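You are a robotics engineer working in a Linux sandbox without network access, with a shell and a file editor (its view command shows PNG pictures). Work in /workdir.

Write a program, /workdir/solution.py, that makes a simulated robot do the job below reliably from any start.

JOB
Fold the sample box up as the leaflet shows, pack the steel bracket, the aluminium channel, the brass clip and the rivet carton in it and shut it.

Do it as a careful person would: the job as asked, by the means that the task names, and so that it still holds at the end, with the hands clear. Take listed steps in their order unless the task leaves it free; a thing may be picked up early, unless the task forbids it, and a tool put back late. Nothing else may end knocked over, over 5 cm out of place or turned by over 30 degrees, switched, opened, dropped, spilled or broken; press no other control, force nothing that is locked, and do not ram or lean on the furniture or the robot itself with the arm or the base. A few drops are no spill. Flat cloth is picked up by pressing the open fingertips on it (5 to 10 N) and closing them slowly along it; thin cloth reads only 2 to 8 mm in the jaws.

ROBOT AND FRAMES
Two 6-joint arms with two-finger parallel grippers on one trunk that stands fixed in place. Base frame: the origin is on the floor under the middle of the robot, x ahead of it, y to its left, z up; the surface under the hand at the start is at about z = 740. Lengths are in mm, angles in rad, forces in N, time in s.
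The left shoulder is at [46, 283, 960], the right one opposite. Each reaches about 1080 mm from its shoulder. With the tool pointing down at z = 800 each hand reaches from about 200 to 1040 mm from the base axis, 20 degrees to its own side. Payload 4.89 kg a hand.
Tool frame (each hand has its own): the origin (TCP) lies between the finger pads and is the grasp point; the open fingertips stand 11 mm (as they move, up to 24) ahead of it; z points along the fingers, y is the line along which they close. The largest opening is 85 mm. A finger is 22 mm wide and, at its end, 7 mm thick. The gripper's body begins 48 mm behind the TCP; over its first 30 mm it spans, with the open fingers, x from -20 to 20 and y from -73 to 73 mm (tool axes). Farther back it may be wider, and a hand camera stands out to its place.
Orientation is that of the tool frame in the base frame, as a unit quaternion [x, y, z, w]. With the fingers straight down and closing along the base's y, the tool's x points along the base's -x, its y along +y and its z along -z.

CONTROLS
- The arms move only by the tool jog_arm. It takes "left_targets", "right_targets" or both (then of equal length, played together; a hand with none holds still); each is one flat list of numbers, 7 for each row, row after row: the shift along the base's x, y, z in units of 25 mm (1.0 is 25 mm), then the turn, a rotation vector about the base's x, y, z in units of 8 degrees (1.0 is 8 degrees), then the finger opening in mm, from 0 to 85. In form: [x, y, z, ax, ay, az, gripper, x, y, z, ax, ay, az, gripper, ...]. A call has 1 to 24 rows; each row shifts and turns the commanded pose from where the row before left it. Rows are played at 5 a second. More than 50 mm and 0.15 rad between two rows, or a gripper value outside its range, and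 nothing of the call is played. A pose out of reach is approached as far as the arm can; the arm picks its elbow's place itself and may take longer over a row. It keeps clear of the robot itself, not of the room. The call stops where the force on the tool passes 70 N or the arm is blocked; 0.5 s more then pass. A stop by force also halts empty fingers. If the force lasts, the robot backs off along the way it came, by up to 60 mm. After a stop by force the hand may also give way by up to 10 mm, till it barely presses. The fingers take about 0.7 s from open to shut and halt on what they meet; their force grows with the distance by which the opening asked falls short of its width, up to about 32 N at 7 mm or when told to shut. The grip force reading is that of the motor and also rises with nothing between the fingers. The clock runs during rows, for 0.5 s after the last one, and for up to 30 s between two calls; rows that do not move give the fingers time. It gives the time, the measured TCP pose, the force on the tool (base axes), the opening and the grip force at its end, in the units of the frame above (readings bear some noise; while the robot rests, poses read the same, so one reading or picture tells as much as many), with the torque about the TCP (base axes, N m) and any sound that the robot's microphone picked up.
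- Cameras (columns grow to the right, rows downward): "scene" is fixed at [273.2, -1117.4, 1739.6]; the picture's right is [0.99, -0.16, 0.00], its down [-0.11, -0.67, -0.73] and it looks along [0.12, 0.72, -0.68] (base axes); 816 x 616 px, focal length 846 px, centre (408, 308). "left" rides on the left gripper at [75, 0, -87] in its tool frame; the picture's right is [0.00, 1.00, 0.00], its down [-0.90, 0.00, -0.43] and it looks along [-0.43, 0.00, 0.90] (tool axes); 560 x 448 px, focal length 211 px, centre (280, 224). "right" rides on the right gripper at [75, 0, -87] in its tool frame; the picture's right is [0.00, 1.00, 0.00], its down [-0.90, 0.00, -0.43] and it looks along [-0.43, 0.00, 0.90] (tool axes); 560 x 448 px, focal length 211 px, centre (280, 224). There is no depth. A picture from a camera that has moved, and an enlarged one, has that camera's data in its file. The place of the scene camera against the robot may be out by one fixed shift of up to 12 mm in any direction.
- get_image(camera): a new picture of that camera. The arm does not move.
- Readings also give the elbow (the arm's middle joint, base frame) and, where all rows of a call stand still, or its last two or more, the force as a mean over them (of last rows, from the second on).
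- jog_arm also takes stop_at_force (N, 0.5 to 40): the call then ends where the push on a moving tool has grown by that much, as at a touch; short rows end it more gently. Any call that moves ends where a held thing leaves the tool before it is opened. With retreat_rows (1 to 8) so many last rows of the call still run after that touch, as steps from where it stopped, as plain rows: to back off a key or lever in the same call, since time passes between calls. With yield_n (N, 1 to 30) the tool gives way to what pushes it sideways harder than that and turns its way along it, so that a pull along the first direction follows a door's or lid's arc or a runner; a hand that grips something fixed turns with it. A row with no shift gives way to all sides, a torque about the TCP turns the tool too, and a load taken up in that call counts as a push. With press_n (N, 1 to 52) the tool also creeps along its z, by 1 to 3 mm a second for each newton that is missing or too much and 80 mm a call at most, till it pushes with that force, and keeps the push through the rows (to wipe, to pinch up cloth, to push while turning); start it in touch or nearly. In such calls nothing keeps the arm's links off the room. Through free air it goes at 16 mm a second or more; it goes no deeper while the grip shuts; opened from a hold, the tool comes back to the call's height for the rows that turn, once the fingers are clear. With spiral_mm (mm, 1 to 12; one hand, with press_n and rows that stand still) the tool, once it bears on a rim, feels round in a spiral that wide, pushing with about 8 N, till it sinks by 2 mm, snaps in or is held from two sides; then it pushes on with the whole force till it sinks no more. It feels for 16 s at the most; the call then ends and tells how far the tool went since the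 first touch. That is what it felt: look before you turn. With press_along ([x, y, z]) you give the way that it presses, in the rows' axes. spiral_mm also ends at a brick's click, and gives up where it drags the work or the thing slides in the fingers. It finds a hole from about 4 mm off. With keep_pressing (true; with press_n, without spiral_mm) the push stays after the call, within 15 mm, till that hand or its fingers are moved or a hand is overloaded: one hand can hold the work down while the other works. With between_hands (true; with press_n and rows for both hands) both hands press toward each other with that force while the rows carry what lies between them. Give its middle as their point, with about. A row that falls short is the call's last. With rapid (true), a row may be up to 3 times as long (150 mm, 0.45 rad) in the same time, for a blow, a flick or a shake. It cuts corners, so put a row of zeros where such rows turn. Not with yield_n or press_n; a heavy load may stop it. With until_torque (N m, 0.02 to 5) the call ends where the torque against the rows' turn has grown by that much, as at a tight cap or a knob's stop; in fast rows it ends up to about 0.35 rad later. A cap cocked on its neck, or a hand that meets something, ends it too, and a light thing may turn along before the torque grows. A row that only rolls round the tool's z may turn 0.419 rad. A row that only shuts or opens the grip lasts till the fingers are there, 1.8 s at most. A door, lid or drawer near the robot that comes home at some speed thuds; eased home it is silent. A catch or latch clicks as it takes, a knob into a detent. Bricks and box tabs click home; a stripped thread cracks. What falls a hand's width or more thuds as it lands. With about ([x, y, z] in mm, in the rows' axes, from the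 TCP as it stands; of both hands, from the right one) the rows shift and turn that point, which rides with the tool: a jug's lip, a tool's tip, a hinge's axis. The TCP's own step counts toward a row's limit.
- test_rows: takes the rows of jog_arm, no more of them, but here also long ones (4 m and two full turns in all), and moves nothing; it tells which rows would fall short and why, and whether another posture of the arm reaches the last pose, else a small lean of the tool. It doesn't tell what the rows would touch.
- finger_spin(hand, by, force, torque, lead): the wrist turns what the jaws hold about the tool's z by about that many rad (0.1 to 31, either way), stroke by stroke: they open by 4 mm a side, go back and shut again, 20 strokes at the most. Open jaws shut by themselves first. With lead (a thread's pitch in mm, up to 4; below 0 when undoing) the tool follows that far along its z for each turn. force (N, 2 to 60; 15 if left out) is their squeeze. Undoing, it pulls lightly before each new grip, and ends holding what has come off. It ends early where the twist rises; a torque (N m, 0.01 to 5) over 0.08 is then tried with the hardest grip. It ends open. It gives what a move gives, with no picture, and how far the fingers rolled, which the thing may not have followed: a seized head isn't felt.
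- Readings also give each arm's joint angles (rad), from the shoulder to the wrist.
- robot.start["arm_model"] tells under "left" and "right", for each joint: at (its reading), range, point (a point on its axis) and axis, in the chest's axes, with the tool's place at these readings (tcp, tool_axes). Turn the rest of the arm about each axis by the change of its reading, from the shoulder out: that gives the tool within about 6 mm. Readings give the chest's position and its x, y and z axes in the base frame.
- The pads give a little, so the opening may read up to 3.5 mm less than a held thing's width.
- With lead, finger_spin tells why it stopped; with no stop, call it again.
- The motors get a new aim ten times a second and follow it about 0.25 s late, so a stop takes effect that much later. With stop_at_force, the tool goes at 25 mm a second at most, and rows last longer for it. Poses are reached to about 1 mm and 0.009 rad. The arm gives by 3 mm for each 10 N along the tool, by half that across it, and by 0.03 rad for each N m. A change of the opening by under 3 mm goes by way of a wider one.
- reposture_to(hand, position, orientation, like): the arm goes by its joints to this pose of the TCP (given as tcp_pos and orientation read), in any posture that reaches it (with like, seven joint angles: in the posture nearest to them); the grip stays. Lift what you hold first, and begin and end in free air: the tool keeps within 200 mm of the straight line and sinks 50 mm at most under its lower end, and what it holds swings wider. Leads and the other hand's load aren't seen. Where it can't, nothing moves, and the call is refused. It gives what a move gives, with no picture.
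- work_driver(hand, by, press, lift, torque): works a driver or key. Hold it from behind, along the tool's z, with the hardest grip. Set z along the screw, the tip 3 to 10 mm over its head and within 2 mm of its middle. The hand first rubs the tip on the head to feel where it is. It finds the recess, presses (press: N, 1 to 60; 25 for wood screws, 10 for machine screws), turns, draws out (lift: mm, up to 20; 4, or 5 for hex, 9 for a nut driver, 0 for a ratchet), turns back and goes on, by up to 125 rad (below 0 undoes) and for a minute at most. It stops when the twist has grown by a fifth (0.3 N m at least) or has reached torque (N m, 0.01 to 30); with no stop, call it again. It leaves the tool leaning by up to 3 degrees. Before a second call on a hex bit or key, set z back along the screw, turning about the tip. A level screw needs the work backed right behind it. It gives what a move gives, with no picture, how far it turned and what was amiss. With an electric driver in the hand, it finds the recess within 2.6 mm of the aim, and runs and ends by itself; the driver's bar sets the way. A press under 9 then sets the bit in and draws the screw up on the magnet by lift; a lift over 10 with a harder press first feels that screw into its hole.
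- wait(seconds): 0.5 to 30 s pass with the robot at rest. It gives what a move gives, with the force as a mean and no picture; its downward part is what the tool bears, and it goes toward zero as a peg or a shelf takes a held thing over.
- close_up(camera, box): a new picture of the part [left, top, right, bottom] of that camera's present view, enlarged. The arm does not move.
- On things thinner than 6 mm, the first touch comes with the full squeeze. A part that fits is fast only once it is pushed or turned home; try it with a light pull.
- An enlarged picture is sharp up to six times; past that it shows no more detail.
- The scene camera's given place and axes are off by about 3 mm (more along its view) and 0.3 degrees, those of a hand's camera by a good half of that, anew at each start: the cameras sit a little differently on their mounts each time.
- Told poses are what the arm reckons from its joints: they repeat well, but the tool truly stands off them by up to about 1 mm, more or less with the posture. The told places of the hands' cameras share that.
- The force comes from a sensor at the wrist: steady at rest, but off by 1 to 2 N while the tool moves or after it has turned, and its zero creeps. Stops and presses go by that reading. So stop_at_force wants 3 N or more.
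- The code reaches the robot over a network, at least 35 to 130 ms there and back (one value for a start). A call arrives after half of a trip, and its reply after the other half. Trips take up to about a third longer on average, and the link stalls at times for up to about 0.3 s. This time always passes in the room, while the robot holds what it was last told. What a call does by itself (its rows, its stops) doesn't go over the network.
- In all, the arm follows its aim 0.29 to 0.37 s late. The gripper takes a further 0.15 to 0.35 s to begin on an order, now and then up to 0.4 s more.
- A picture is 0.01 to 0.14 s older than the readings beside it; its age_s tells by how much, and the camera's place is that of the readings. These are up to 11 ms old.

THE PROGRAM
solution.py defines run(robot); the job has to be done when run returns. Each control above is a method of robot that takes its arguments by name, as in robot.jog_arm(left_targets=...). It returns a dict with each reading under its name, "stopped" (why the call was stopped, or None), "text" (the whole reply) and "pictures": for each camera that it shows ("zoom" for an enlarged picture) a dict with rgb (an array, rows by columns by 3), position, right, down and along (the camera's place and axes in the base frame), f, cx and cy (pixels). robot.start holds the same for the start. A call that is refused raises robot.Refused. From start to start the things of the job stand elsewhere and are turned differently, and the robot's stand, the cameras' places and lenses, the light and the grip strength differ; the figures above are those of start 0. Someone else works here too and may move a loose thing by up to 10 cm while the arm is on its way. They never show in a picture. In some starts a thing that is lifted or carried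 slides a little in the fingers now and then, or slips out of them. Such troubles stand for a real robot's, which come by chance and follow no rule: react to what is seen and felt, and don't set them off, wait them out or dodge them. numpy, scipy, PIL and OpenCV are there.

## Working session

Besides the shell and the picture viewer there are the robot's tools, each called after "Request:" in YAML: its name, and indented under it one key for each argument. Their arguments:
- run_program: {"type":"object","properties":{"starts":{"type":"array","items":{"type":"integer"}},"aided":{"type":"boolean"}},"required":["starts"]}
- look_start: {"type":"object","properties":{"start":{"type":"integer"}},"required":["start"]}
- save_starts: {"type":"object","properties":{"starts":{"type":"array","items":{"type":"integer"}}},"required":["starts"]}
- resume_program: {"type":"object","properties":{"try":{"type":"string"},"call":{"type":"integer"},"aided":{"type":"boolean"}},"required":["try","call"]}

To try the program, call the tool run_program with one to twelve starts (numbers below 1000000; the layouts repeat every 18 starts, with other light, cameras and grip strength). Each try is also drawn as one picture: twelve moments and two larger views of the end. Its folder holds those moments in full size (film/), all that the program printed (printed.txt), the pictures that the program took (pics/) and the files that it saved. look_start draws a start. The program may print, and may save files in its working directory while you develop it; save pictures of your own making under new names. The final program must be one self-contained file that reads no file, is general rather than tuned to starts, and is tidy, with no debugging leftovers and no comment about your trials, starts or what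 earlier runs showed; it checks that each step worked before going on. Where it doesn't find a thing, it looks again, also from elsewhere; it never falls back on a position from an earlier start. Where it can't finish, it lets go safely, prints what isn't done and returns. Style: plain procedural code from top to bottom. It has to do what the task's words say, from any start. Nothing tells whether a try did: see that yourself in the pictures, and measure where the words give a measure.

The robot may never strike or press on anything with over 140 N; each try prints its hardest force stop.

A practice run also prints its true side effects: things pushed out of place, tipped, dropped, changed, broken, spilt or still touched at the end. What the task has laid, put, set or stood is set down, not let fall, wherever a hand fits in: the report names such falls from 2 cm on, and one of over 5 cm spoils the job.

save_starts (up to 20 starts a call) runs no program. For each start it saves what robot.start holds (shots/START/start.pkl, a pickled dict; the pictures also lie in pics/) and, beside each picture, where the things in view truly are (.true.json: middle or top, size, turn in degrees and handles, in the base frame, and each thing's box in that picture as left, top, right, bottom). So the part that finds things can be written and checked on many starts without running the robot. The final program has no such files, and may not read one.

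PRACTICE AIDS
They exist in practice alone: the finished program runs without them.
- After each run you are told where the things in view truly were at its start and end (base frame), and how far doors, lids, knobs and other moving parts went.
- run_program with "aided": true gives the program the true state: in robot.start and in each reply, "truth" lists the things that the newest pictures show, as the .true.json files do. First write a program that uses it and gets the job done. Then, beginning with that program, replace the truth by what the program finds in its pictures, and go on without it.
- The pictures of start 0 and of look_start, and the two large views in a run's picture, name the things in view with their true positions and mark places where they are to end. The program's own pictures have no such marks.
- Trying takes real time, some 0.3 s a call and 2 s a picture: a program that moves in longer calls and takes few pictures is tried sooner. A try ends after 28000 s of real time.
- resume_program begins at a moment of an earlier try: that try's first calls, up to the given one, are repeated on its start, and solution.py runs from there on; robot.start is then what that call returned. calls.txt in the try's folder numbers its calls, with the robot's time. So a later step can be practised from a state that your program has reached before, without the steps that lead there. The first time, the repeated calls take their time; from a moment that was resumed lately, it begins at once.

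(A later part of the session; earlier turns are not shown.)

```bash
cd /workdir && sed -n 1,420p solution.py
```

```text
"""Fold the sample box as its leaflet shows, pack four things in it and shut it.

Lengths are in mm and angles in degrees. The box frame lies on the table under the middle of the
box's floor: X points to the side wall far from the robot, Y to the front wall and Z up.
"""
import re
from collections import namedtuple
from contextlib import suppress
from functools import partial
from itertools import product
from operator import itemgetter
from types import SimpleNamespace

import cv2
import numpy as np
from scipy.spatial.transform import Rotation

HANDS = ('left', 'right')
SHOULDER = {'left': np.array([60, 420]), 'right': np.array([60, -420])}
REACH = (292, 880)  # level distance of a wrist from its shoulder
BERTH = 335  # least level distance of a hand from the other arm's shoulder
NEAREST_X = 240  # keeps a low hand off the robot's stand
TABLE = 740.0
UP = np.array([0, 0, 1.0])
TIP = np.array([0, 0, 24.0])  # shut fingertips in the tool frame
HOVER = 110
ATTEMPTS = 5

CARD = 3.0  # thickness; the hinges lie halfway up
FLOOR_AHEAD = 74  # from the middle of the flat blank to the middle of the floor
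SPLAY = -38  # creasing a side wall bends its ears outward
MAP_ORIGIN = np.array([100, -950])  # the map of the table has one cell for each mm
MAP_SIZE = (900, 1450)


def mirrored(*half):
    return list(half) + [(-x, y) for x, y in reversed(half)]


# Panels of the flat blank: (parent, point on the hinge, way out from the hinge, outline).
PANELS = {
    'floor': (None, None, None, mirrored((81.5, -86.6), (81.5, 86.6))),
    'front wall': ('floor', (0, 86.6), (0, 1), mirrored((83.3, 86.6), (83.3, 134.6))),
    'wall top': ('front wall', (0, 134.6), (0, 1), mirrored((79, 134.6), (79, 141.4))),
    'inner wall': ('wall top', (0, 141.4), (0, 1), mirrored((79, 141.4), (76.5, 189.3))),
    'back wall': ('floor', (0, -86.6), (0, -1), mirrored((81.7, -86.6), (81.7, -134.7))),
    'lid': ('back wall', (0, -134.7), (0, -1), mirrored((78, -134.7), (78, -298))),
    'flap': ('lid', (0, -298), (0, -1), mirrored((72, -298), (61, -338))),
}
SIDES = {'far': 1, 'near': -1}
for side, sign in SIDES.items():
    for part, parent, *shape in (
            ('side', 'floor', (81.5, 0), (1, 0), [(81.5, -84), (130, -84), (130, 84), (81.5, 84)]),
            ('front ear', side + ' side', (106, 83.5), (0, 1),
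             [(84.8, 83.5), (128.3, 83.5), (128.3, 123.5), (118, 143.5), (84.8, 143.5)]),
            ('back ear', side + ' side', (106, -83.5), (0, -1),
             [(84.8, -83.5), (128.3, -83.5), (128.3, -119), (118, -139), (84.8, -139)]),
            ('wing', 'lid', (77.3, -228), (1, 0),
             [(78, -141), (86, -143), (93, -148), (102, -159), (117.5, -186), (117.5, -276), (78, -291)])):
        PANELS[f'{side} {part}'] = (parent, *(np.multiply(points, (sign, 1)) for points in shape))

# Each thing is a profile of (across, up) points drawn out to a length. The fingers close across it
# on `width`, and set it down at `slot` in the box.
Thing = namedtuple('Thing', 'length profile red width slot')
THINGS = {
    'steel bracket': Thing(34, mirrored((30, 1), (14, 1), (14, 19)), False, 28, (38, -28)),
    'aluminium channel': Thing(56, mirrored((16, 19), (16, 0)), False, 32, (-31, -33)),
    'brass clip': Thing(30, [(8, 19)] + mirrored((17, 19), (17, 0)), False, 34, (38, 40)),
    'rivet carton': Thing(55, mirrored((18, 0), (18, 19)), True, 36, (-31, 30)),
}

# What is known so far. `aim` holds each hand's commanded (position, turn, opening); `box` holds
# the box's x, y and yaw in the base frame and the angle of each panel against its parent;
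# `handle` is the X at which the flap is taken; `offset` corrects each camera's place; `margin`
# narrows the arms' room after a hand has fallen short.
now = SimpleNamespace(robot=None, reply=None, aim={}, box={}, views=[], bare=None, clicks=0, handle=0, margin=0,
                      packed=set(), offset=dict.fromkeys(HANDS, (0, 0, 0)))


class Setback(Exception):
    """A step went wrong and may be tried again."""


class GiveUp(Exception):
    """The job cannot be finished."""


# ---------------------------------------------------------------- frames and the box's shape

def cos(angle):
    return np.cos(np.radians(angle))


def sin(angle):
    return np.sin(np.radians(angle))


def spin(angle, axis='z'):
    return Rotation.from_euler(axis, angle, degrees=True)


def to_base(points, box=None):
    box = box or now.box
    return spin(box['yaw']).apply(points) + (box['x'], box['y'], TABLE)


def to_box(points):
    return spin(-now.box['yaw']).apply(np.subtract(points, (now.box['x'], now.box['y'], TABLE)))


def folded(name, points, box=None):
    """Where points of a panel of the flat blank stand in the box frame, as the box is folded."""
    box = box or now.box
    points = np.array(points, float)
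    while name != 'floor':
        parent, hinge, out, _ = PANELS[name]
        out = np.array([*out, 0])
        along = ((points - (*hinge, 0)) @ out)[..., None]
        above = points[..., 2:] - CARD / 2
        c, s = cos(box[name]) - 1, sin(box[name])
        points = points + (along * c - above * s) * out + (along * s + above * c) * UP
        name = parent
    return points


# ---------------------------------------------------------------- moving the hands

def other(hand):
    return HANDS[1 - HANDS.index(hand)]


def tool(yaw=0, lean=0, toward=0):
    """Fingers down, closing along Y turned by `yaw`, with the wrist leaning `toward` a bearing."""
    tilt = Rotation.from_rotvec(np.radians(lean) * np.array([-sin(toward), cos(toward), 0]))
    return tilt * spin(yaw) * spin(180, 'y')


def reach(opening):
    """How far the fingertips stand ahead of the TCP."""
    return float(np.interp(opening, (0, 20, 40, 60, 85), (24, 23.7, 22, 18.7, 11.5)))


def pose(point, turn, opening=0, at=TIP, rows=1):
    """A waypoint that puts the tool's point `at` on `point` of the box frame, in `rows` at least."""
    return to_base(np.subtract(point, turn.apply(at))), spin(now.box['yaw']) * turn, opening, rows


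def measured(hand):
    return np.array(now.reply[hand + '_tcp_pos']), Rotation.from_quat(now.reply[hand + '_orientation'])


def fingertip(hand, at=TIP):
    position, turn = measured(hand)
    return to_box(position + turn.apply(at))


def force(hand):
    return spin(-now.box['yaw']).apply(now.reply[hand + '_ft_force'])


def raised(hand, height=HOVER, rows=1):
    """The waypoint straight above the hand with its fingertips at `height` at least."""
    position, turn, opening = now.aim[hand]
    short = height - to_box(position + turn.apply(TIP))[2]
    return position + max(short, 0) * UP, turn, opening, rows


def interpolate(paths):
    """Cut the hands' waypoints into rows that are short enough and played together."""
    rows = {hand: [now.aim[hand]] for hand in paths}
    for index in range(max(map(len, paths.values()))):
        count, legs = 1, {}
        for hand, path in paths.items():
            start, start_turn, _ = rows[hand][-1]
            position, turn, opening, least = path[index] if index < len(path) else (*rows[hand][-1], 1)
            shift, twist = position - start, (turn * start_turn.inv()).as_rotvec()
            legs[hand] = start, start_turn, shift, twist, opening
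            count = max(count, least, int(np.ceil(max(np.linalg.norm(shift) / 45, np.linalg.norm(twist) / 0.14))))
        for hand, (start, start_turn, shift, twist, opening) in legs.items():
            rows[hand] += [(start + shift * share, Rotation.from_rotvec(twist * share) * start_turn, opening)
                           for share in np.arange(1, count + 1) / count]
    return {hand: path[1:] for hand, path in rows.items()}


def move(touch=None, **paths):
    """Take the hands through their waypoints. With `touch` (N), end at a touch and tell if there was one."""
    rows = interpolate(paths)
    while any(rows.values()):
        call = {'stop_at_force': touch} if touch else {}
        for hand, path in rows.items():
            call[hand + '_targets'] = targets = []
            for position, turn, opening in path[:24]:
                shift = (position - now.aim[hand][0]) / 25
                twist = np.degrees((turn * now.aim[hand][1].inv()).as_rotvec()) / 8
                targets += map(float, (*shift, *twist, opening))
                now.aim[hand] = position, turn, opening
        now.reply = now.robot.jog_arm(**call)
        now.clicks += ''.join(re.findall('heard:.*', now.reply['text'])).count('click')
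        reason = now.reply['stopped']
        if 'out of reach' in now.reply['text']:
            short = max(np.linalg.norm(measured(hand)[0] - now.aim[hand][0]) for hand in rows)
            now.aim = {hand: (*measured(hand), now.aim[hand][2]) for hand in HANDS}
            now.margin += 15
            raise Setback(f'a hand fell short by {short:.0f} mm')
        if not reason:
            rows = {hand: path[24:] for hand, path in rows.items()}
            continue
        # A stop resets the aim of both hands, so a hand that was pressing has to be told again.
        row = re.search(r'in row (\d+)', now.reply['text'])
        played = int(row.group(1)) - 1 if row else 24
        rest = {hand: [(*aim, 1) for aim in rows.get(hand, [])[played:] or [now.aim[hand]]] for hand in HANDS}
        now.aim = {hand: (*measured(hand), now.aim[hand][2]) for hand in HANDS}
        if 'left the tool' in reason:
            rows = interpolate(rest)
        elif touch and 'as was asked' in reason:
            return True
        else:
            raise Setback(reason)
    return False


def wait(seconds):
    now.reply = now.robot.wait(seconds=seconds)


# ---------------------------------------------------------------- seeing

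def square(size):
    return np.ones((size, size), np.uint8)


def look(camera):
    """Take a picture, lay it on the map of the table and sort its cells into table, card and other."""
    picture = now.robot.get_image(camera=camera)['pictures'][camera]
    level = np.log(cv2.GaussianBlur(picture['rgb'].astype(np.float32), (0, 0), 0.7) + 4)
    tint = level[..., ::2] - level[..., 1:2]
    green = np.array([-0.22, -0.15])
    for spread in (0.16, 0.1, 0.08):
        alike = np.linalg.norm(tint - green, axis=2) < spread
        green = np.median(tint[alike], axis=0) if alike.mean() > 0.01 else green
    tint = (tint - green).astype(np.float32)
    brownness, offness, light = tint @ (2.15, -0.79), tint @ (0.34, 0.94), level.mean(axis=2)
    shade = np.clip(np.log(110) - light, 0, 1)  # card looks yellower in the shade
    odd = (offness > 0.11) | (offness < -0.11 - 0.2 * shade) | (brownness < -0.5) | (brownness > 1.5 + 0.4 * shade)
    evidence = np.clip((brownness - 0.5) * 4, -1, 1) * ~odd

    row, column = np.indices(evidence.shape)
    fingers = (row > picture['cy'] + 0.05 * picture['f']) & (level.max(axis=2) < np.log(45))
    clear = cv2.dilate(fingers.astype(np.uint8), square(25)) == 0

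    eye = picture['position'] + measured(camera)[1].apply(now.offset[camera]) - (*MAP_ORIGIN, TABLE)
    lens = np.array([[picture['f'], 0, picture['cx'] - 0.5], [0, picture['f'], picture['cy'] - 0.5], [0, 0, 1]])
    axes = np.array([picture['right'], picture['down'], picture['along']])
    rays = np.dstack([column, row, np.ones_like(row)]) @ np.linalg.inv(lens).T @ axes
    clear &= rays[..., 2] < -0.4 * np.linalg.norm(rays, axis=2)
    to_picture = lens @ axes @ np.column_stack([(1, 0, 0), (0, 1, 0), -eye])

    def laid(image):
        return cv2.warpPerspective(image.astype(np.float32), to_picture, MAP_SIZE,
                                   flags=cv2.INTER_LINEAR | cv2.WARP_INVERSE_MAP)

    return SimpleNamespace(eye=eye, seen=laid(clear) > 0.99, card=laid(evidence * clear), odd=laid(odd) > 0.5,
                           tint=laid(tint), light=laid(light))


def cast(view, points):
    """The map cells in front of which the view sees points of the base frame."""
    points = points - (*MAP_ORIGIN, TABLE)
    depth = np.maximum(view.eye[2] - points[..., 2:], 20)
    return view.eye[:2] + (points[..., :2] - view.eye[:2]) * view.eye[2] / depth


def corners(box):
    return [to_base(folded(name, [(*point, z) for point in panel[3] for z in (0, CARD)], box), box)
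            for name, panel in PANELS.items()]


def silhouette(view, faces, corner=(0, 0), size=MAP_SIZE):
    """The cells of the map, or of a window on it, that convex faces hide from the view."""
    mask = np.zeros(size[::-1], np.uint8)
    for points in faces:
        cells = np.round((cast(view, points) - corner) * 16).astype(np.int32)
        cv2.fillConvexPoly(mask, cv2.convexHull(cells), 1, shift=4)
    return mask


def box_cells(view, margin):
    return cv2.dilate(silhouette(view, corners(now.box)), square(2 * margin + 1)) > 0


def match(views, box):
    """How much more card than table the views show where the box would be."""
    panels = corners(box)
    masks = [silhouette(view, panels) for view in views]
    return sum(cv2.mean(view.card, mask)[0] * cv2.countNonZero(mask) for view, mask in zip(views, masks))


def climb(score, state, changes, steps):
    """Apply the changes to the state, in ever smaller steps, for as long as its score rises."""
    best = score(state)
    for step in steps:
        improved = True
        while improved:
            improved = False
            for change in changes:
                for size in (step, -step):
                    trial = {**state, **{key: state[key] + size * share for key, share in change.items()}}
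                    result = score(trial)
                    if result > best + 1:
                        state, best, improved = trial, result, True
                        break
    return state


def fit(views, box, angles=()):
    """Shift and turn the box, and bend the named panels, till it matches the views best."""
    changes = [{'x': 1}, {'y': 1}, {'yaw': 0.3}, {'yaw': 0.3, 'x': -0.6}] + [{name: 1} for name in angles]
    return climb(lambda trial: match(views, trial), box, changes, (16, 4, 1.5, 0.5))


def moved_by(box):
    """How far the two ends of the blank lie, at the most, from where they are taken to be."""
    ends = [(0, 140, 0), (0, -300, 0)]
    return np.linalg.norm(to_base(ends, box) - to_base(ends), axis=1).max()


def find_blank(views):
    """The pose of the flat blank, from the largest patch of card."""
    card = cv2.morphologyEx(np.uint8(sum(view.card for view in views) > 0.5), cv2.MORPH_OPEN, square(9))
    card = cv2.morphologyEx(card, cv2.MORPH_CLOSE, square(9))
    patches = cv2.findContours(card, cv2.RETR_EXTERNAL, cv2.CHAIN_APPROX_SIMPLE)[0]
    if not patches:
        return now.box
    middle, size, angle = cv2.minAreaRect(max(patches, key=cv2.contourArea))
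    x, y = middle + MAP_ORIGIN
    yaw = (angle + (90 if size[0] > size[1] else 0) + 90) % 180 - 90
    guesses = [{**now.box, 'x': x - FLOOR_AHEAD * sin(a), 'y': y + FLOOR_AHEAD * cos(a), 'yaw': a}
               for a in (yaw, yaw - np.copysign(180, yaw))]
    return fit(views, max(guesses, key=lambda box: match(views, box)))


def ear_angle(view, name):
    """The angle of an upright ear, from the dark line of its cut top edge."""
    if match(now.views, {**now.box, name: SPLAY}) > match(now.views, {**now.box, name: 90}):
        return SPLAY
    _, hinge, out, _ = PANELS[name]
    edge = [(np.copysign(128, hinge[0]), hinge[1] + distance * out[1], CARD / 2) for distance in range(16, 42, 2)]
    lines = cv2.morphologyEx(view.light, cv2.MORPH_BLACKHAT, square(7))
    lines = np.sqrt(cv2.dilate(lines, square(5)))

    def likelihood(angle):
        column, row = cast(view, to_base(folded(name, edge, {**now.box, name: angle}))).round().astype(int).T
        return lines[row, column].mean() + 0.08 * (75 <= angle <= 120)

    return max(range(-45, 146, 5), key=likelihood)


def patches(view):
    """Patches the size of a small thing that are neither table nor box: (corner, mask, whether red)."""
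    # Glare can give brass the colour of card.
    stray = (cv2.erode(np.uint8(view.card > -0.8), square(7)) > 0) & ~box_cells(view, 10)
    foreign = cv2.morphologyEx(np.uint8(view.seen & (view.odd | stray)), cv2.MORPH_CLOSE, square(3))
    _, labels, stats, middles = cv2.connectedComponentsWithStats(cv2.erode(foreign, square(9)))
    for label in np.nonzero((stats[:, 4] > 150) & (stats[:, 2:4].max(axis=1) < 85))[0]:
        corner = np.clip(middles[label].astype(int) - 60, 0, np.subtract(MAP_SIZE, 120))
        window = np.s_[corner[1]:corner[1] + 120, corner[0]:corner[0] + 120]
        near = cv2.distanceTransform(np.uint8(labels[window] != label), cv2.DIST_L2, 5) < 14
        mask = near & (foreign[window] > 0)
        if view.seen[window][near].mean() > 0.92:
            yield corner, mask, np.mean(view.tint[window][mask].sum(axis=1) > 0.55) > 0.03


def fit_thing(view, corner, mask, name):
    """How well (in thousandths) the thing's shape can cover a patch, and its pose there."""
    thing = THINGS[name]
    faces = np.array([[(end * thing.length / 2, *point) for point in pair for end in (1, -1)]
                      for pair in zip(thing.profile, thing.profile[1:])])

    def overlap(place):
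        shape = silhouette(view, to_base(faces.reshape(-1, 3), place).reshape(faces.shape), corner, mask.shape) > 0
        return 1000 * np.sum(shape & mask) / np.sum(shape | mask)

    middle, _, angle = cv2.minAreaRect(cv2.findNonZero(np.uint8(mask)))
    x, y = MAP_ORIGIN + view.eye[:2] + (corner + middle - view.eye[:2]) * (1 - 9 / view.eye[2])
    places = [climb(overlap, {'x': x, 'y': y, 'yaw': angle + turn}, [{'x': 1}, {'y': 1}, {'yaw': 3}], (4, 1.5, 0.5))
              for turn in (0, 90, 180, 270)]
    place = max(places, key=overlap)
    return overlap(place), place


def spot_of(place):
    return to_box((place['x'], place['y'], TABLE))


def sight(view):
    """The poses of the things that a view shows, by name. What is packed is only looked for in the box."""
    found = []
    for corner, mask, red in patches(view):
        fits = [(*fit_thing(view, corner, mask, name), name) for name, thing in THINGS.items() if thing.red == red]
        fits = [(overlap, place, name) for overlap, place, name in fits
                if overlap > 680 and (name not in now.packed or np.abs(spot_of(place)).max() < 80)]
        found += sorted(fits, key=itemgetter(0))[-1:]
    return {name: place for _, place, name in sorted(found, key=itemgetter(0))}


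# ---------------------------------------------------------------- keeping track of the box

def stand_back(height=250, yaw=0):
    """Lift both hands clear and take them to where their cameras overlook the box."""
    paths = {}
    for hand, y in zip(HANDS, (120, -230)):
        lookout = pose((40 * cos(yaw), y, height), tool(yaw), 85, at=(0, 0, 0), rows=2)
        paths[hand] = [raised(hand, rows=3), lookout, lookout]
    move(**paths)


def chart():
    """Note where the newest views show bare table or the box, and where anything else."""
    seen, taken = False, False
    for view in now.views:
```

```bash
cd /workdir && sed -n 421,760p solution.py
```

```text
        box = box_cells(view, 6) | box_cells(view, 30) & (view.card > 0.5)
        seen, taken = seen | view.seen, taken | view.seen & (view.card > -0.5) & ~box
    now.bare = np.where(seen, ~taken, now.bare)


def survey(*angles):
    """Measure the box's pose and the angles of the named panels; look again from higher up if need be."""
    for height in (250, 250, 380, 250):
        stand_back(height)
        now.views, before = [look(hand) for hand in HANDS], now.box
        now.box = fit(now.views, fit(now.views, before), angles)
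        if moved_by(before) < 40 and match(now.views, now.box) > 40000:
            return chart()
    raise GiveUp('the box is not to be seen')


def find_box():
    """Rise above everything on the table and search it for the flat blank."""
    now.box = {**dict.fromkeys(PANELS, 0.0), 'x': 0, 'y': 0, 'yaw': 0}
    now.bare = np.zeros(MAP_SIZE[::-1], bool)
    move(**{hand: [raised(hand, 340)] for hand in HANDS})
    for x, y in ((400, -150), (500, -350), (500, 100)):
        now.box.update(x=x, y=y, yaw=0)
        stand_back(380)
        now.views = [look(hand) for hand in HANDS]
        now.box = find_blank(now.views)
        if match(now.views, now.box) > 90000 and abs(now.box['yaw']) < 75:
            return chart()
    raise GiveUp('no flat box lies on the table the way that the arms can fold it')


def calibrate_cameras():
    """Find how far each camera sits off its told place, by sighting the blank from opposite turns of the wrist."""
    offsets = {hand: np.zeros(3) for hand in HANDS}
    for yaw in (90, -90):
        stand_back()
        stand_back(yaw=yaw)
        for hand in HANDS:
            box = climb(partial(match, [look(hand)]), now.box, [{'x': 1}, {'y': 1}], (2, 0.7, 0.25))
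            offsets[hand] += measured(hand)[1].inv().apply(to_base(UP) - to_base(UP, box)) / 2
    now.offset = {hand: np.clip(offset, -6, 6) for hand, offset in offsets.items()}


# ---------------------------------------------------------------- making room

def distance_inside(mask):
    """For each cell, how far it lies inside the mask; below zero outside."""
    inside, outside = (cv2.distanceTransform(np.uint8(part), cv2.DIST_L2, 5) for part in (mask, ~mask))
    return inside - outside


def lookup(layer, points):
    """What a layer of the map holds at points (x, y) of the base frame."""
    column, row = np.clip(points - MAP_ORIGIN, 0, np.subtract(MAP_SIZE, 1)).astype(int).T
    return layer[row, column]


def table_top():
    bare = cv2.morphologyEx(np.uint8(now.bare), cv2.MORPH_OPEN, square(25))
    outline = max(cv2.findContours(bare, cv2.RETR_EXTERNAL, cv2.CHAIN_APPROX_SIMPLE)[0], key=cv2.contourArea)
    return cv2.fillConvexPoly(np.zeros_like(bare), cv2.convexHull(outline), 1) > 0


def box_outline():
    """Points round the box as seen from straight above, in the box frame."""
    above = SimpleNamespace(eye=np.array([0, 0, 1e6]))
    rim = np.vstack(cv2.findContours(silhouette(above, corners(now.box)), cv2.RETR_EXTERNAL, cv2.CHAIN_APPROX_NONE)[0])
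    cells = np.vstack([rim[::30], cv2.approxPolyDP(rim, 4, True)])[:, 0]
    return [to_box((*cell + MAP_ORIGIN, TABLE))[:2] for cell in cells]


def best_place(steps):
    """The (x, y, yaw) of the box that best suits the first of the steps, or None if it lies well enough."""
    table = table_top()
    things = cv2.morphologyEx(np.uint8(table & ~now.bare), cv2.MORPH_OPEN, square(13))
    to_edge, to_things = distance_inside(table), distance_inside(things == 0)
    here = np.array([now.box['x'], now.box['y'], now.box['yaw']])
    places = np.vstack([here, np.mgrid[-180:181:6, -180:181:10, -18:19:3].reshape(3, -1).T + (*here[:2], 0)])
    stages = [here + share * (places - here) for share in (0.2, 0.4, 0.6, 0.8, 1)]
    stages = [(stage[:, 0], stage[:, 1], cos(stage[:, 2]), sin(stage[:, 2])) for stage in stages]

    def spot(point, stage=-1):
        x, y, c, s = stages[stage]
        return np.column_stack([x + point[0] * c - point[1] * s, y + point[0] * s + point[1] * c])

    def lack(distances, point, radius, stage=-1):
        return np.maximum(radius - lookup(distances, spot(point, stage)), 0) ** 2

    cost = 0.3 * np.linalg.norm(places[:, :2] - here[:2], axis=1) + (places[:, 2] / 6) ** 4
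    for point in box_outline():
        cost += lack(to_edge, point, 5) / 10 + lack(to_things, point, 15)
        cost += np.max([lack(to_things, point, 10, stage) for stage in range(4)], axis=0)
    for step in steps:
        strain = sum(lack(to_things, (x, y), radius) for x, y, radius in step.room)
        for hand, point in zip(HANDS, step.hands):
            stretch, berth = (np.linalg.norm(spot(point) - SHOULDER[arm], axis=1) for arm in (hand, other(hand)))
            beyond = np.max([REACH[0] - stretch, stretch - REACH[1], BERTH - berth, NEAREST_X - spot(point)[:, 0]], 0)
            strain = strain + lack(to_edge, point, 22) + np.maximum(beyond + now.margin, 0) ** 2
        cost += strain if step is steps[0] else np.minimum(strain / 20, 30)
    return places[np.argmin(cost)] if cost[0] > cost.min() + 100 else None


def slide_box(place):
    """Draw the box over the table to another place by its flap."""
    angle = grip_flap()
    start = np.array([now.box['x'], now.box['y'], now.box['yaw']])
    path = []
    for share in np.linspace(0, 1, 16):
        now.box.update(zip(('x', 'y', 'yaw'), start + share * (place - start)))
        path.append(on_flap(angle + 0.5))
    move(right=path)
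    release_flap(angle + 0.5)


def make_room(steps):
    """Slide the box, if need be, to where the hands can do the first of the steps."""
    for _ in range(3):
        place = best_place(steps)
        if place is None:
            return
        slide_box(place)
        survey()


# ---------------------------------------------------------------- folding

def confirm_box():
    """Look once more, just before a hand goes down, that the box still lies where it was."""
    if moved_by(fit([look(hand) for hand in HANDS], now.box)) > 12:
        raise Setback('the box has been moved')


def edge_grip(hand, name):
    """The turn of the tool, and its point, with which the side of the shut fingers meets a panel's edge."""
    out = PANELS[name][2]
    yaw = 0 if out[0] else 90 if hand == 'left' else -90
    turn = tool(yaw, 2.5, yaw + 90)  # one fingertip meets the table more softly than both at once
    return turn, TIP + turn.inv().apply((-10 * out[0], -10 * out[1], 0))


def beside(hand, name, distance, z, rows=1):
    """The waypoint with the side of the shut fingertips so far out from a panel's hinge."""
    _, hinge, out, _ = PANELS[name]
    turn, contact = edge_grip(hand, name)
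    x, y = hinge + distance * np.array(out)
    return pose((now.handle if name == 'flap' else x, y, z), turn, at=contact, rows=rows)


def pin(hand, name, width, spot, lean):
    """Bring a hand over a panel's edge and lay the other hand's fingertips on `spot` of the parent panel."""
    holder, top = other(hand), folded(PANELS[name][0], (*spot, CARD))
    hover = HOVER + 1.5 * top[2]
    move(**{hand: [beside(hand, name, width + 6, z) for z in (hover + 60, hover)],
            holder: [pose((*top[:2], z), lean) for z in (hover + 60, hover)]})
    confirm_box()
    move(**{holder: [pose(top + 10 * UP, lean), pose((*spot, 5), lean, rows=1 + int(top[2] / 8))]})
    move(**{hand: [beside(hand, name, width + 6, 7, rows=4)]})


def pry(hand, name, width, spot, lean, press, push, strokes=(35,), bow=0):
    """Break the crease of a panel that lies on the table, and return how far the box gave way.

    The other hand pins the parent panel at `spot`, aiming `press` mm into it. The fingers push on
    the panel's edge with `push` newtons and lift it by friction, to each angle of `strokes` in
    turn. A short first stroke leaves the edge proud of the table, which gives the next a surer hold.
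    A panel with creases of its own bends as it rises, so the fingers follow it by `bow` mm a degree.
    """
    hinge, out = (np.array([*vector, 0]) for vector in PANELS[name][1:3])
    contact = edge_grip(hand, name)[1]

    def at(distance, z, rows=1):
        return beside(hand, name, distance, z, rows)

    pin(hand, name, width, spot, lean)
    if not move(**{hand: [at(width + 6, -4, 8)]}, touch=3):
        raise Setback('no table under the fingers')
    floor, idle = min(fingertip(hand)[2], 1), force(hand)
    move(**{hand: [at(width + 6, floor + 2), at(width + 3, floor + 1)],
            other(hand): [pose((*spot, CARD - press), lean, rows=4)]})

    # A push along the arm makes the hand rise or sink a little.
    outward = now.aim[hand][0][:2] - SHOULDER[hand]
    sag = -0.1 * spin(now.box['yaw']).apply(out)[:2] @ outward / np.linalg.norm(outward)
    distance, z = width - 6, floor + 0.6 + 9 * sag
    move(**{hand: [at(distance, z, 4)]})
    for _ in range(4):
        missing = push - (force(hand) - idle) @ out
        if missing < 2:
            break
        step = np.clip(missing / 1.4, 1, 5)
        distance, z = distance - step, z + floor + 0.6 - fingertip(hand, contact)[2] + 1.4 * step * sag
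        move(**{hand: [at(distance, z, 2)]})
    if missing > push - 3:  # the panel is off the table already
        return 0
    edge = (fingertip(hand, contact) - hinge) @ out
    give = edge - width + 0.5

    def arc(angles):
        return [at(give + (distance - give) * cos(a) - bow * a, z + width * sin(a)) for a in angles]

    for top in strokes:
        move(**{hand: [at(edge + 0.3, floor + 0.6, 2), at(edge + 0.3, floor - 1.5, 2)]})
        move(**{hand: [at(distance, z - 1, 3)]})
        move(**{hand: arc(a for a in (0.5, 1.5, 3, 5, 8, 12, 16, 21, 27, 35) if a <= top)})
        if top < strokes[-1]:
            move(**{hand: arc(np.linspace(top, 0.3 * top, 6)) + [at(edge + 1.5, z + width * sin(top / 4), 3)]})
            distance -= 0.7  # the box creeps with each stroke
    return give


def push_up(name, width, give, angle=90):
    """Get well under a panel's raised edge and push the panel up to `angle`."""
    def at(distance, z):
        return beside('right', name, give + distance, z)

    move(right=[at(width - 2, width / 2), at(width + 5, 10), at(width + 4, 2.5)])
    move(right=[at((width - 4) * cos(a), width * min(sin(a) - 0.2, 0.72))
                for a in (15, 22, 30, 38, 46, 55, 65, 78, 90) if a <= angle])


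def round_hinge(angle, radius):
    """How far out from its hinge, and how high, a point on a panel's outer face stands."""
    return radius * cos(angle) + CARD / 2 * sin(angle), radius * sin(angle) + CARD / 2 * (1 - cos(angle))


def crease(name, give, radius, angle, seconds):
    """Bend a standing panel well past where it is to stay, and ease it back."""
    def at(a):
        distance, z = round_hinge(a, radius)
        return beside('right', name, give + distance, z)

    move(right=[at(a) for a in np.linspace(100, angle, 7)])
    wait(seconds)
    move(right=[at(a) for a in np.linspace(angle - 15, 0.4 * angle, 5)])
    move(right=[raised('right', 80)])


def fold_side(side):
    """Stand a side wall up."""
    sign, name = SIDES[side], side + ' side'
    give = pry('right', name, 48.5, (-50 * sign, 0), tool(0, 36, 90 + 19 * sign), press=11, push=15)
    push_up(name, 48.5, give)
    crease(name, give, 36, 165, 8)
    now.box.update({name: 92, side + ' front ear': SPLAY, side + ' back ear': SPLAY})
    survey(name, side + ' front ear', side + ' back ear')
    return now.box[name] > 75


def fold_ear(side, end):
    """Sweep an ear round its hinge with one finger and pinch it against its side wall."""
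    sign, name = SIDES[side], f'{side} {end} ear'
    if end == 'front':
        hand, way, spot, lean = 'left', 1, np.array([0, -50, CARD]), tool(0, 35, -90)
    else:
        hand, way, spot, lean = 'right', -1, np.array([0, 82, 51]), tool(0, 12, 90)
    holder, turn = other(hand), tool(90 * way)

    def at(x, y, z, opening=45, rows=1):
        return pose((sign * (x + opening / 2), way * y, z), turn, opening, (0, 0, reach(opening)), rows)

    def pinch(opening, z, rows):
        return at(85 - opening, 60, z, opening, rows)

    move(**{hand: [at(124, 93, HOVER + 50), at(124, 93, HOVER)], holder: [pose((*spot[:2], HOVER), lean)]})
    confirm_box()
    move(**{holder: [pose(spot + 9 * UP, lean), pose(spot - 6 * UP, lean, rows=3)]})
    move(**{hand: [at(124, 93, 9, rows=4), at(112, 122, 9), at(88, 140, 9), at(64, 134, 10), at(51, 115, 14, rows=2),
                   at(52, 94, 19, rows=2), at(57, 80, 22), at(62, 62, 22)]})
    move(**{hand: [pinch(30, 22, 2), pinch(20, 22, 2), pinch(12, 22, 3)]})
    wait(1)
    move(**{hand: [pinch(22, 22, 3), pinch(30, 22, 2), pinch(30, HOVER, 2)]})
    now.box[name] = 95
    survey(side + ' side')
    now.box[name] = ear_angle(now.views[HANDS.index(hand)], name)
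    return now.box[name] >= 75


def astride(opening, z, outside, rows=1, lean=0):
    """The waypoint with the fingers on both sides of the front wall, the outer one at Y = `outside`."""
    return pose((0, outside, z), tool(0, lean, 90), opening, (0, opening / 2, reach(opening)), rows)


def measure_front():
    """Tell from the newest views whether the front wall lies flat, stands or is half rolled over."""
    guesses = [{**now.box, 'front wall': front, 'wall top': top} for front, top in ((0, 0), (35, 0), (45, 45))]
    now.box = max((fit(now.views, guess, ['front wall']) for guess in guesses), key=partial(match, now.views))


def roll_front():
    """Raise the front wall, roll it over the ears and get the left fingers astride it."""
    lean = tool(0, 35, -90)
    pin_middle = [pose((0, 0, 12), lean), pose((0, 0, -6), lean, rows=3)]
    if now.box['inner wall']:  # it has been pinched double before
        move(left=[astride(36, HOVER, 150, lean=45)], right=[pose((0, 0, HOVER), lean)])
        move(left=[astride(36, 22, 150, lean=45)], right=pin_middle)
        move(left=[astride(36, 34, 112, 4, 45), astride(36, 40, 89, 4, 45), astride(36, 40, 89, 8)])
        return
    measure_front()
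    lever = 75 if now.box['front wall'] > 25 else 91
    give = pry('left', 'front wall', 101.4, (0, -40), lean, press=9, push=10, strokes=(16, 27, 35), bow=0.14)

    def over(a, radius):
        distance, z = round_hinge(a, radius)
        return beside('left', 'front wall', give + distance, 48 + z)

    move(left=[beside('left', 'front wall', give + lever * cos(a), 3 + lever * sin(a)) for a in (45, 55, 65, 78)])
    move(left=[over(a, lever - 53) for a in (90, 105, 120, 135)] + [over(a, 34) for a in (150, 165, 175)])
    move(left=[pose((0, 66, 56), tool())], right=[raised('right', 20)])
    move(right=pin_middle)
    move(left=[astride(36, 57, 92, 4), astride(36, 45, 90)])


def fold_front():
    """Roll the front wall over, pinch it double and press its tabs into the slots."""
    roll_front()
    move(left=[astride(36, 8, 89, 6)])
    move(left=[astride(30, 8, 89, 2), astride(24, 9, 89, 2), astride(18, 11, 89, 2), astride(12, 14, 89, 2),
               astride(3, 18, 84.5, 2), astride(3, 26, 84.5, 4)])
    if now.reply['left_opening'] < 2 * CARD:
        raise Setback('the front wall is not between the fingers')
    move(left=[astride(3, 15, 84.5, 2), astride(3, 6, 84.5, 6), astride(7, 6, 86.5, 4), astride(7, 2.5, 86.5, 4)])
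    move(left=[astride(24, 10, 95, 4), astride(24, 62, 95), astride(0, 62, 81, 4)])
    move(left=[astride(0, 42, 81, 3), astride(0, 37, 81, 3)])
    move(left=[raised('left', rows=3)])
    now.box.update({'front wall': 90, 'wall top': 90, 'inner wall': 90, 'far side': 90, 'near side': 90})
    survey('front wall')
    return now.clicks >= 2 and now.box['front wall'] > 75


def on_flap(angle, opening=0, away=0, rows=1):
    """The waypoint with the lower finger under the flap, while the back wall and lid stand at `angle`."""
    point = spin(-angle, 'x').apply((0, -229 - opening / 15 - away, 7.5 if opening else 11)) + (now.handle, -86.6, 1.5)
    return pose(point, tool(0, 50 - 0.85 * angle, -90), opening, (0, -opening / 2, reach(opening)), rows)


def lid_slope():
    end = folded('lid', (0, -298, 1.5))
    return np.degrees(np.arctan2(max(end[2] - 1.5, 0), -86.6 - end[1]))
```

```bash
cd /workdir && sed -n 761,1080p solution.py
```

```text
def grip_flap():
    """Pinch the flap, after turning it up just enough for a handle if it lies flat; return the lid's slope."""
    wrist = to_base((0, -450, 0))[:2]
    cramped = np.linalg.norm(wrist - SHOULDER['right']) < REACH[0] + 10 or to_base((0, -340, 0))[0] < 390
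    now.handle = 48 if cramped else 0
    if now.box['flap'] < 10:
        give = pry('right', 'flap', 40, (now.handle, -190), tool(0, 32, 90), press=13, push=17)
        push_up('flap', 40, give, 65)
        move(right=[beside('right', 'flap', 50, 25)])
        now.box['flap'] = 30
        survey()
    angle = lid_slope()
    move(right=[pose((now.handle, -370, 220), tool(0, 25, -90), 46), on_flap(angle + 15, 46, 50)])
    confirm_box()
    move(right=[on_flap(angle, 46, 50, 4)])
    move(right=[on_flap(angle, 46, rows=4)] + [on_flap(angle, opening) for opening in range(42, 5, -4)])
    move(right=[on_flap(angle, rows=5)])
    if now.reply['right_opening'] < 0.6:
        now.box['flap'] = 0
        raise Setback('the fingers missed the flap')
    return angle


def release_flap(angle):
    position, turn, _, _ = on_flap(angle)
    move(right=[on_flap(angle), (position, turn, 16, 4), (position - turn.apply(40 * UP), turn, 24, 3)])
    move(right=[raised('right', 220)])


def hold_side_wall():
    lean = tool(0, 45, 90)
    move(left=[pose((-81.5, 20, HOVER), lean), pose((-81.5, 20, 57), lean), pose((-81.5, 20, 41), lean, rows=3)])


def raise_back():
    """Swing the back wall up against the ears, then ease it back so that the lid's wings can be creased."""
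    start = grip_flap()
    hold_side_wall()
    move(right=[on_flap(angle) for angle in np.linspace(start + 3, 104, 16)])
    wait(1)
    move(right=[on_flap(angle) for angle in np.linspace(98, 5, 16)])
    release_flap(18)
    now.box.update({'back wall': 15, 'lid': 0})
    survey('back wall', 'lid')
    return lid_slope() > 5


def fold_wing(side):
    """Stand one of the lid's wings up."""
    sign, name = SIDES[side], side + ' wing'
    give = pry('right', name, 40.2, (-42 * sign, -222), tool(0, 37, 90 + 15 * sign), press=14, push=17)
    push_up(name, 40.2, give)
    crease(name, give, 28, 174, 2)
    now.box[name] = 95
    survey(name, 'back wall', 'lid')
    return now.box[name] > 75


def fold_flap():
    """Crease the flap only so far that it will still spring against the front wall and hold the lid."""
    spot, lean = (now.handle, -190), tool(0, 30, 90)
    pin('right', 'flap', 46, spot, lean)
    move(left=[pose((*spot, CARD - 10), lean, rows=4)])
    push_up('flap', 40, -2)
    crease('flap', -2, 28, 100, 1)
    now.box['flap'] = 53
    survey('flap', 'back wall', 'lid')
    return now.box['flap'] > 40


# ---------------------------------------------------------------- packing

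def look_down(spot, height, turn=tool()):
    """Hold the left hand over a spot of the box frame and return its camera's view."""
    lookout = pose((*spot[:2], height), turn, 85, rows=2)
    travel = max(height, fingertip('left')[2])
    move(left=[raised('left', travel), pose((*spot[:2], travel), turn, 85), lookout, lookout])
    return look('left')


def leaning(yaw, pitch, roll=0):
    return tool(yaw) * spin(pitch, 'y') * spin(roll, 'x')


def grasp_for(place):
    """The yaw of a grasp, and the least pitch and roll that keep the wrist in reach and the hand off anything big."""
    yaw = (place['yaw'] - now.box['yaw'] + 90) % 180 - 90
    big = cv2.morphologyEx(np.uint8(table_top() & ~now.bare), cv2.MORPH_OPEN, square(81))
    room = distance_inside(big == 0)

    def cost(grasp):
        parts = leaning(*grasp).apply([(0, 0, -266), (100, 0, -122), (-100, 0, -122)])
        wrist, *cameras = to_base(spot_of(place) + parts)[:, :2]
        stretch = np.linalg.norm(wrist - SHOULDER['left'])
        strain = max(REACH[0] + 5 - stretch, stretch - REACH[1], 0)
        crowding = np.maximum(25 - lookup(room, cameras), 0).sum()
        return (grasp[1] / 10) ** 2 + (grasp[2] / 4) ** 2 + strain + crowding / 6

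    return min(product([yaw], range(-20, 21, 2), range(-20, 21, 2)), key=cost)


def hover_over(name):
    """Search for a thing and bring the left hand right over it; return the thing's pose."""
    lookouts = (420, 250), (600, 250), (now.box['x'] + 40, 30), (360, 100), (360, 380), (680, 330)
    for index, (x, y) in enumerate(lookouts):
        place = sight(look_down(to_box((x, now.box['y'] + y, TABLE)), 280)).get(name)
        for _ in range(4):
            if place is None:
                break
            spot = spot_of(place)
            place = sight(look_down(spot, HOVER + 20 * index, leaning(*grasp_for(place)))).get(name)
            if place and np.linalg.norm(spot_of(place) - spot) < 8:
                return place
    raise Setback(f'the {name} is not to be seen')


def pack(name):
    """Take a thing and carry it in over the front wall, so that it passes over nothing that is packed."""
    thing = THINGS[name]
    place = hover_over(name)
    spot, (yaw, pitch, roll) = spot_of(place), grasp_for(place)
    taking, placing = leaning(yaw, pitch, roll), leaning(0, pitch)
    wide, tight = thing.width + 16, thing.width - 12
    low = 5 + 11 * sin(abs(pitch)) + 25 * sin(abs(roll))

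    def over(point, z, turn, opening, rows=1):
        return pose((*point[:2], z), turn, opening, (0, 0, reach(thing.width)), rows)

    def carry(*path, touch=None):
        move(left=path, touch=touch)
        if now.reply['left_opening'] < tight + 2:
            raise Setback(f'the {name} is not in the fingers')

    move(left=[over(spot, HOVER, taking, wide, 3), over(spot, 55, taking, wide, 3)])
    if move(left=[over(spot, low, taking, wide)], touch=8) and fingertip('left')[2] > low + 4:
        raise Setback(f'the fingers do not fit round the {name}')
    carry(over(spot, low, taking, tight, 6))
    carry(over(spot, low + 68, taking, tight, 4))
    carry(over((thing.slot[0], 130), low + 68, placing, tight), over(thing.slot, low + 68, placing, tight))
    carry(over(thing.slot, low + 21, placing, tight, 3))
    carry(over(thing.slot, low + CARD - 1, placing, tight), touch=6)
    position, turn, _ = now.aim['left']
    move(left=[(position, turn, thing.width + 8, 5), (position + 70 * UP, turn, thing.width + 8, 4)])
    look_inside()
    return name in now.packed


def look_inside():
    """Note which things are at their places in the box."""
    view = look_down((40, 0), HOVER + 15)
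    grid = np.mgrid[-10:11:2, -10:11:2, 12:13].reshape(3, -1).T
    places = sight(view)
    now.packed = set()
    for name, thing in THINGS.items():
        covered = lookup(view.odd, MAP_ORIGIN + cast(view, to_base(grid + (*thing.slot, 0)))).mean() > 0.25
        if covered or name in places and np.linalg.norm(spot_of(places[name])[:2] - thing.slot) < 15:
            now.packed.add(name)


def check_contents():
    """Make sure that all four things are in the box, and fetch any that is not."""
    look_inside()
    return all(name in now.packed or pack(name) for name in THINGS)


# ---------------------------------------------------------------- shutting

def behind(angle, radius, opening=55, rows=1):
    """The waypoint with the upper fingertip behind the back wall and lid while they stand at `angle`."""
    point = (0, -86.6 - radius * cos(angle) - 1.5 * sin(angle), 1.5 + radius * sin(angle))
    return pose(point, tool(0, 58, -90), opening, (0, opening / 2 + 3, reach(opening)), rows)


def cupping(gape, rows=1):
    """The waypoint with one finger holding the back wall upright and the other bearing the lid down to `gape`."""
    y, z = 50 * cos(gape) - 1.5 * sin(gape), 50 * sin(gape) + 1.5 * cos(gape)
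    lean = min(58, np.degrees(np.arccos((y + 1.5) / 57)))
    return pose((0, y - 85.1, z + 49.6), tool(0, lean, -90), 55, (0, 29.5, reach(55)), rows)


def at_front(y, z, lean=35, rows=1):
    """The waypoint with the shut fingers reaching in from beyond the front wall."""
    return pose((0, y, z), tool(0, lean, 90), at=TIP + (0, -4, 0), rows=rows)


def lower_lid():
    """Raise the lid from behind, crease it while the box is held down, and bring it nearly shut."""
    move(right=[pose((0, -370, 220), tool(0, 30, -90))])
    confirm_box()
    hold_side_wall()
    move(right=[behind(25, 290, 0), behind(2.5, 260, 0), behind(3.5, 188, 0, 5)])
    move(right=[behind(angle, 188, 0, 2) for angle in (12, 21, 30)])
    move(right=[behind(40, 185), behind(50, 180), behind(60, 175), behind(70, 160), behind(76, 135), behind(82, 110),
                behind(88, 100)])
    move(right=[cupping(gape) for gape in (90, 80, 70, 62, 55)])
    move(right=[cupping(70), cupping(90)] + [behind(angle, 100) for angle in (75, 60, 45)])
    move(left=[raised('left', 80, 3), pose((-70, 115, 70), tool(0, 58, 90)), at_front(105, 38, 58),
               at_front(88.5, 36, 58, 3)])
    move(right=[behind(angle, 100) for angle in (55, 65, 75, 85)])
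    move(right=[cupping(gape) for gape in (90, 80, 70, 62, 55, 48, 41, 34, 27, 21, 16)])
    move(left=[at_front(125, 36, 58, 2)])


def tuck_flap():
    """Push the flap in under the lid, and lower the lid till the front wall has caught it."""
    move(left=[at_front(125, 90, rows=3)], right=[cupping(16)])
    move(left=[at_front(99, 84), at_front(86, 72, rows=2), at_front(69, 68, rows=3)])
    move(left=[at_front(71, 58, rows=3), at_front(75, 57, rows=4)], right=[cupping(11), cupping(5.5)])
    move(left=[at_front(90, 60, rows=2), at_front(95, 100)])


def flap_is_tucked():
    views = [look_down((40, 50), HOVER + 20)]
    inside, outside = (match(views, fit(views, {**now.box, 'back wall': 90, 'lid': 83, 'flap': flap}))
                       for flap in (95, 56))
    return inside > outside


def lid_gape():
    return 180 - now.box['back wall'] - now.box['lid']


def shut():
    """Bring the lid down with its flap behind the front wall, press it flush and see that it stays so."""
    if lid_gape() > 10:
        lower_lid()
        for _ in range(ATTEMPTS):
            tuck_flap()
            if flap_is_tucked():
                break
        else:
            raise Setback('the flap stays outside the front wall')
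        move(right=[cupping(3, 2)])
    move(left=[at_front(55, 110), at_front(55, 66, rows=3), at_front(55, 55.5, rows=3)])
    now.box.update(dict.fromkeys(PANELS, 90))
    stand_back()
    wait(30)
    survey('lid', 'back wall', 'flap')
    return abs(lid_gape()) < 8 and now.box['back wall'] > 75


# ---------------------------------------------------------------- the job

# `hands` are the places (X, Y) that are hardest to reach for the left and the right hand;
# `room` lists circles (X, Y, radius) that have to be free of other things.
Step = namedtuple('Step', 'title action arguments hands room')
STEPS = [
    Step('fold up the far side', fold_side, ['far'], [(-90, 150), (146, 0)], [(130, 0, 85)]),
    Step('fold up the near side', fold_side, ['near'], [(90, 150), (-146, 0)], [(-140, 0, 30), (80, 65, 65)]),
    Step('fold in the far front ear', fold_ear, ['far', 'front'], [(147, 93), (0, -200)], [(120, 105, 72)]),
    Step('fold in the near front ear', fold_ear, ['near', 'front'], [(-147, 93), (0, -200)], [(-120, 105, 72)]),
    Step('fold and lock the front wall', fold_front, [], [(0, 204), (0, -200)], [(0, 195, 36)]),
    Step('fold in the far back ear', fold_ear, ['far', 'back'], [(0, 130), (147, -93)], [(120, -105, 72)]),
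    Step('fold in the near back ear', fold_ear, ['near', 'back'], [(0, 130), (-147, -93)], [(-120, -105, 72)]),
    Step('fold up the back wall', raise_back, [], [(0, -57), (0, -354)], [(0, -370, 70)]),
    Step('fold in the far wing', fold_wing, ['far'], [(-83, -67), (134, -228)], [(115, -228, 87)]),
    Step('fold in the near wing', fold_wing, ['near'], [(83, -67), (-134, -228)], [(-128, -228, 30), (75, -155, 65)]),
    Step('fold in the flap', fold_flap, [], [(0, -57), (0, -360)], [(0, -360, 50)]),
    *(Step('pack the ' + name, pack, [name], [(0, 0), (0, -200)], [(0, 45, 125), (0, -45, 125)]) for name in THINGS),
    Step('check the contents', check_contents, [], [(0, 0), (0, -200)], []),
    Step('shut the box', shut, [], [(0, 130), (0, -350)], [(0, -400, 75)]),
]


def let_go():
    """Set down whatever a hand holds and loosen the fingers."""
    for hand in HANDS:
        position, turn, asked = now.aim[hand]
        opening = now.reply[hand + '_opening']
        if opening > asked + 2:
            move(**{hand: [(position - max(fingertip(hand)[2] - 4, 0) * UP, turn, asked, 1)]}, touch=5)
            move(**{hand: [(*now.aim[hand][:2], min(opening + 12, 85), 5)]})


def recover():
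    """Get the hands clear after a setback and measure the box anew."""
    for _ in range(ATTEMPTS):
        with suppress(Setback):
            let_go()
            return survey()
    raise GiveUp('the hands cannot get clear')


def carry_out(steps):
    """Do the first of the steps, trying again while it has not worked."""
    step, now.margin = steps[0], 0
    for _ in range(ATTEMPTS):
        try:
            make_room(steps)
            if step.action(*step.arguments):
                return
            print(f'Could not {step.title} yet.')
        except Setback as setback:
            print(f'Setback while trying to {step.title}: {setback}')
            recover()
    raise GiveUp(f'could not {step.title}')


def run(robot):
    now.robot, now.reply = robot, robot.start
    now.clicks, now.handle, now.packed, now.offset = 0, 0, set(), dict.fromkeys(HANDS, (0, 0, 0))
    now.aim = {hand: (*measured(hand), 85) for hand in HANDS}
    steps = list(STEPS)
    try:
        find_box()
        survey()
        calibrate_cameras()
        survey()
        while steps:
            carry_out(steps)
            steps.pop(0)
        print('The box is folded, packed and shut.')
    except (GiveUp, Setback, robot.Refused) as reason:
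        print(f'Stopped: {reason}. Not done:', ', '.join(step.title for step in steps))
        with suppress(Setback, robot.Refused):
            let_go()
            stand_back()
```

```bash
cd /workdir && python3 - <<'E'
import glob,os
from PIL import Image, ImageDraw
runs=sorted(glob.glob('runs/072_*'))+sorted(glob.glob('runs/073_*'))
ims=[]
for r in runs:
    ps=sorted(glob.glob(r+'/pics/*.png'),key=lambda p:int(os.path.basename(p).split('_')[0]))
    rights=[i for i,p in enumerate(ps) if 'right' in p]
    p=ps[rights[-2]-2]
    im=Image.open(p).convert('RGB').crop((130,20,430,320))
    ImageDraw.Draw(im).text((4,4),r[-3:]+' '+os.path.basename(p),fill=(255,255,0))
    ims.append(im)
W=Image.new('RGB',(1800,900))
for i,m in enumerate(ims): W.paste(m,(300*(i%6),300*(i//6)))
W.save('inside_all.png')
E
grep -H . runs/072_*/printed.txt runs/073_*/printed.txt | grep -v "folded, packed"
for r in runs/072_start191 runs/072_start180 runs/072_start187 runs/073_start185; do echo $r; grep -n -i -E "left the tool|thud" $r/calls.txt | cut -c1-200; done; head -5 runs/073_start185/calls.txt | cut -c1-250
```

```text
runs/072_start180/printed.txt:Setback while trying to pack the steel bracket: the steel bracket is not in the fingers
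runs/072_start187/printed.txt:Setback while trying to pack the aluminium channel: the aluminium channel is not in the fingers
runs/072_start191/printed.txt:Setback while trying to pack the brass clip: the brass clip is not in the fingers
runs/073_start185/printed.txt:Setback while trying to pack the rivet carton: the rivet carton is not in the fingers
runs/072_start191
runs/072_start180
runs/072_start187
runs/073_start185
1 1.6 s jog_arm
2 4.5 s jog_arm
3 4.6 s get_image
4 4.8 s get_image
5 8.0 s jog_arm
```

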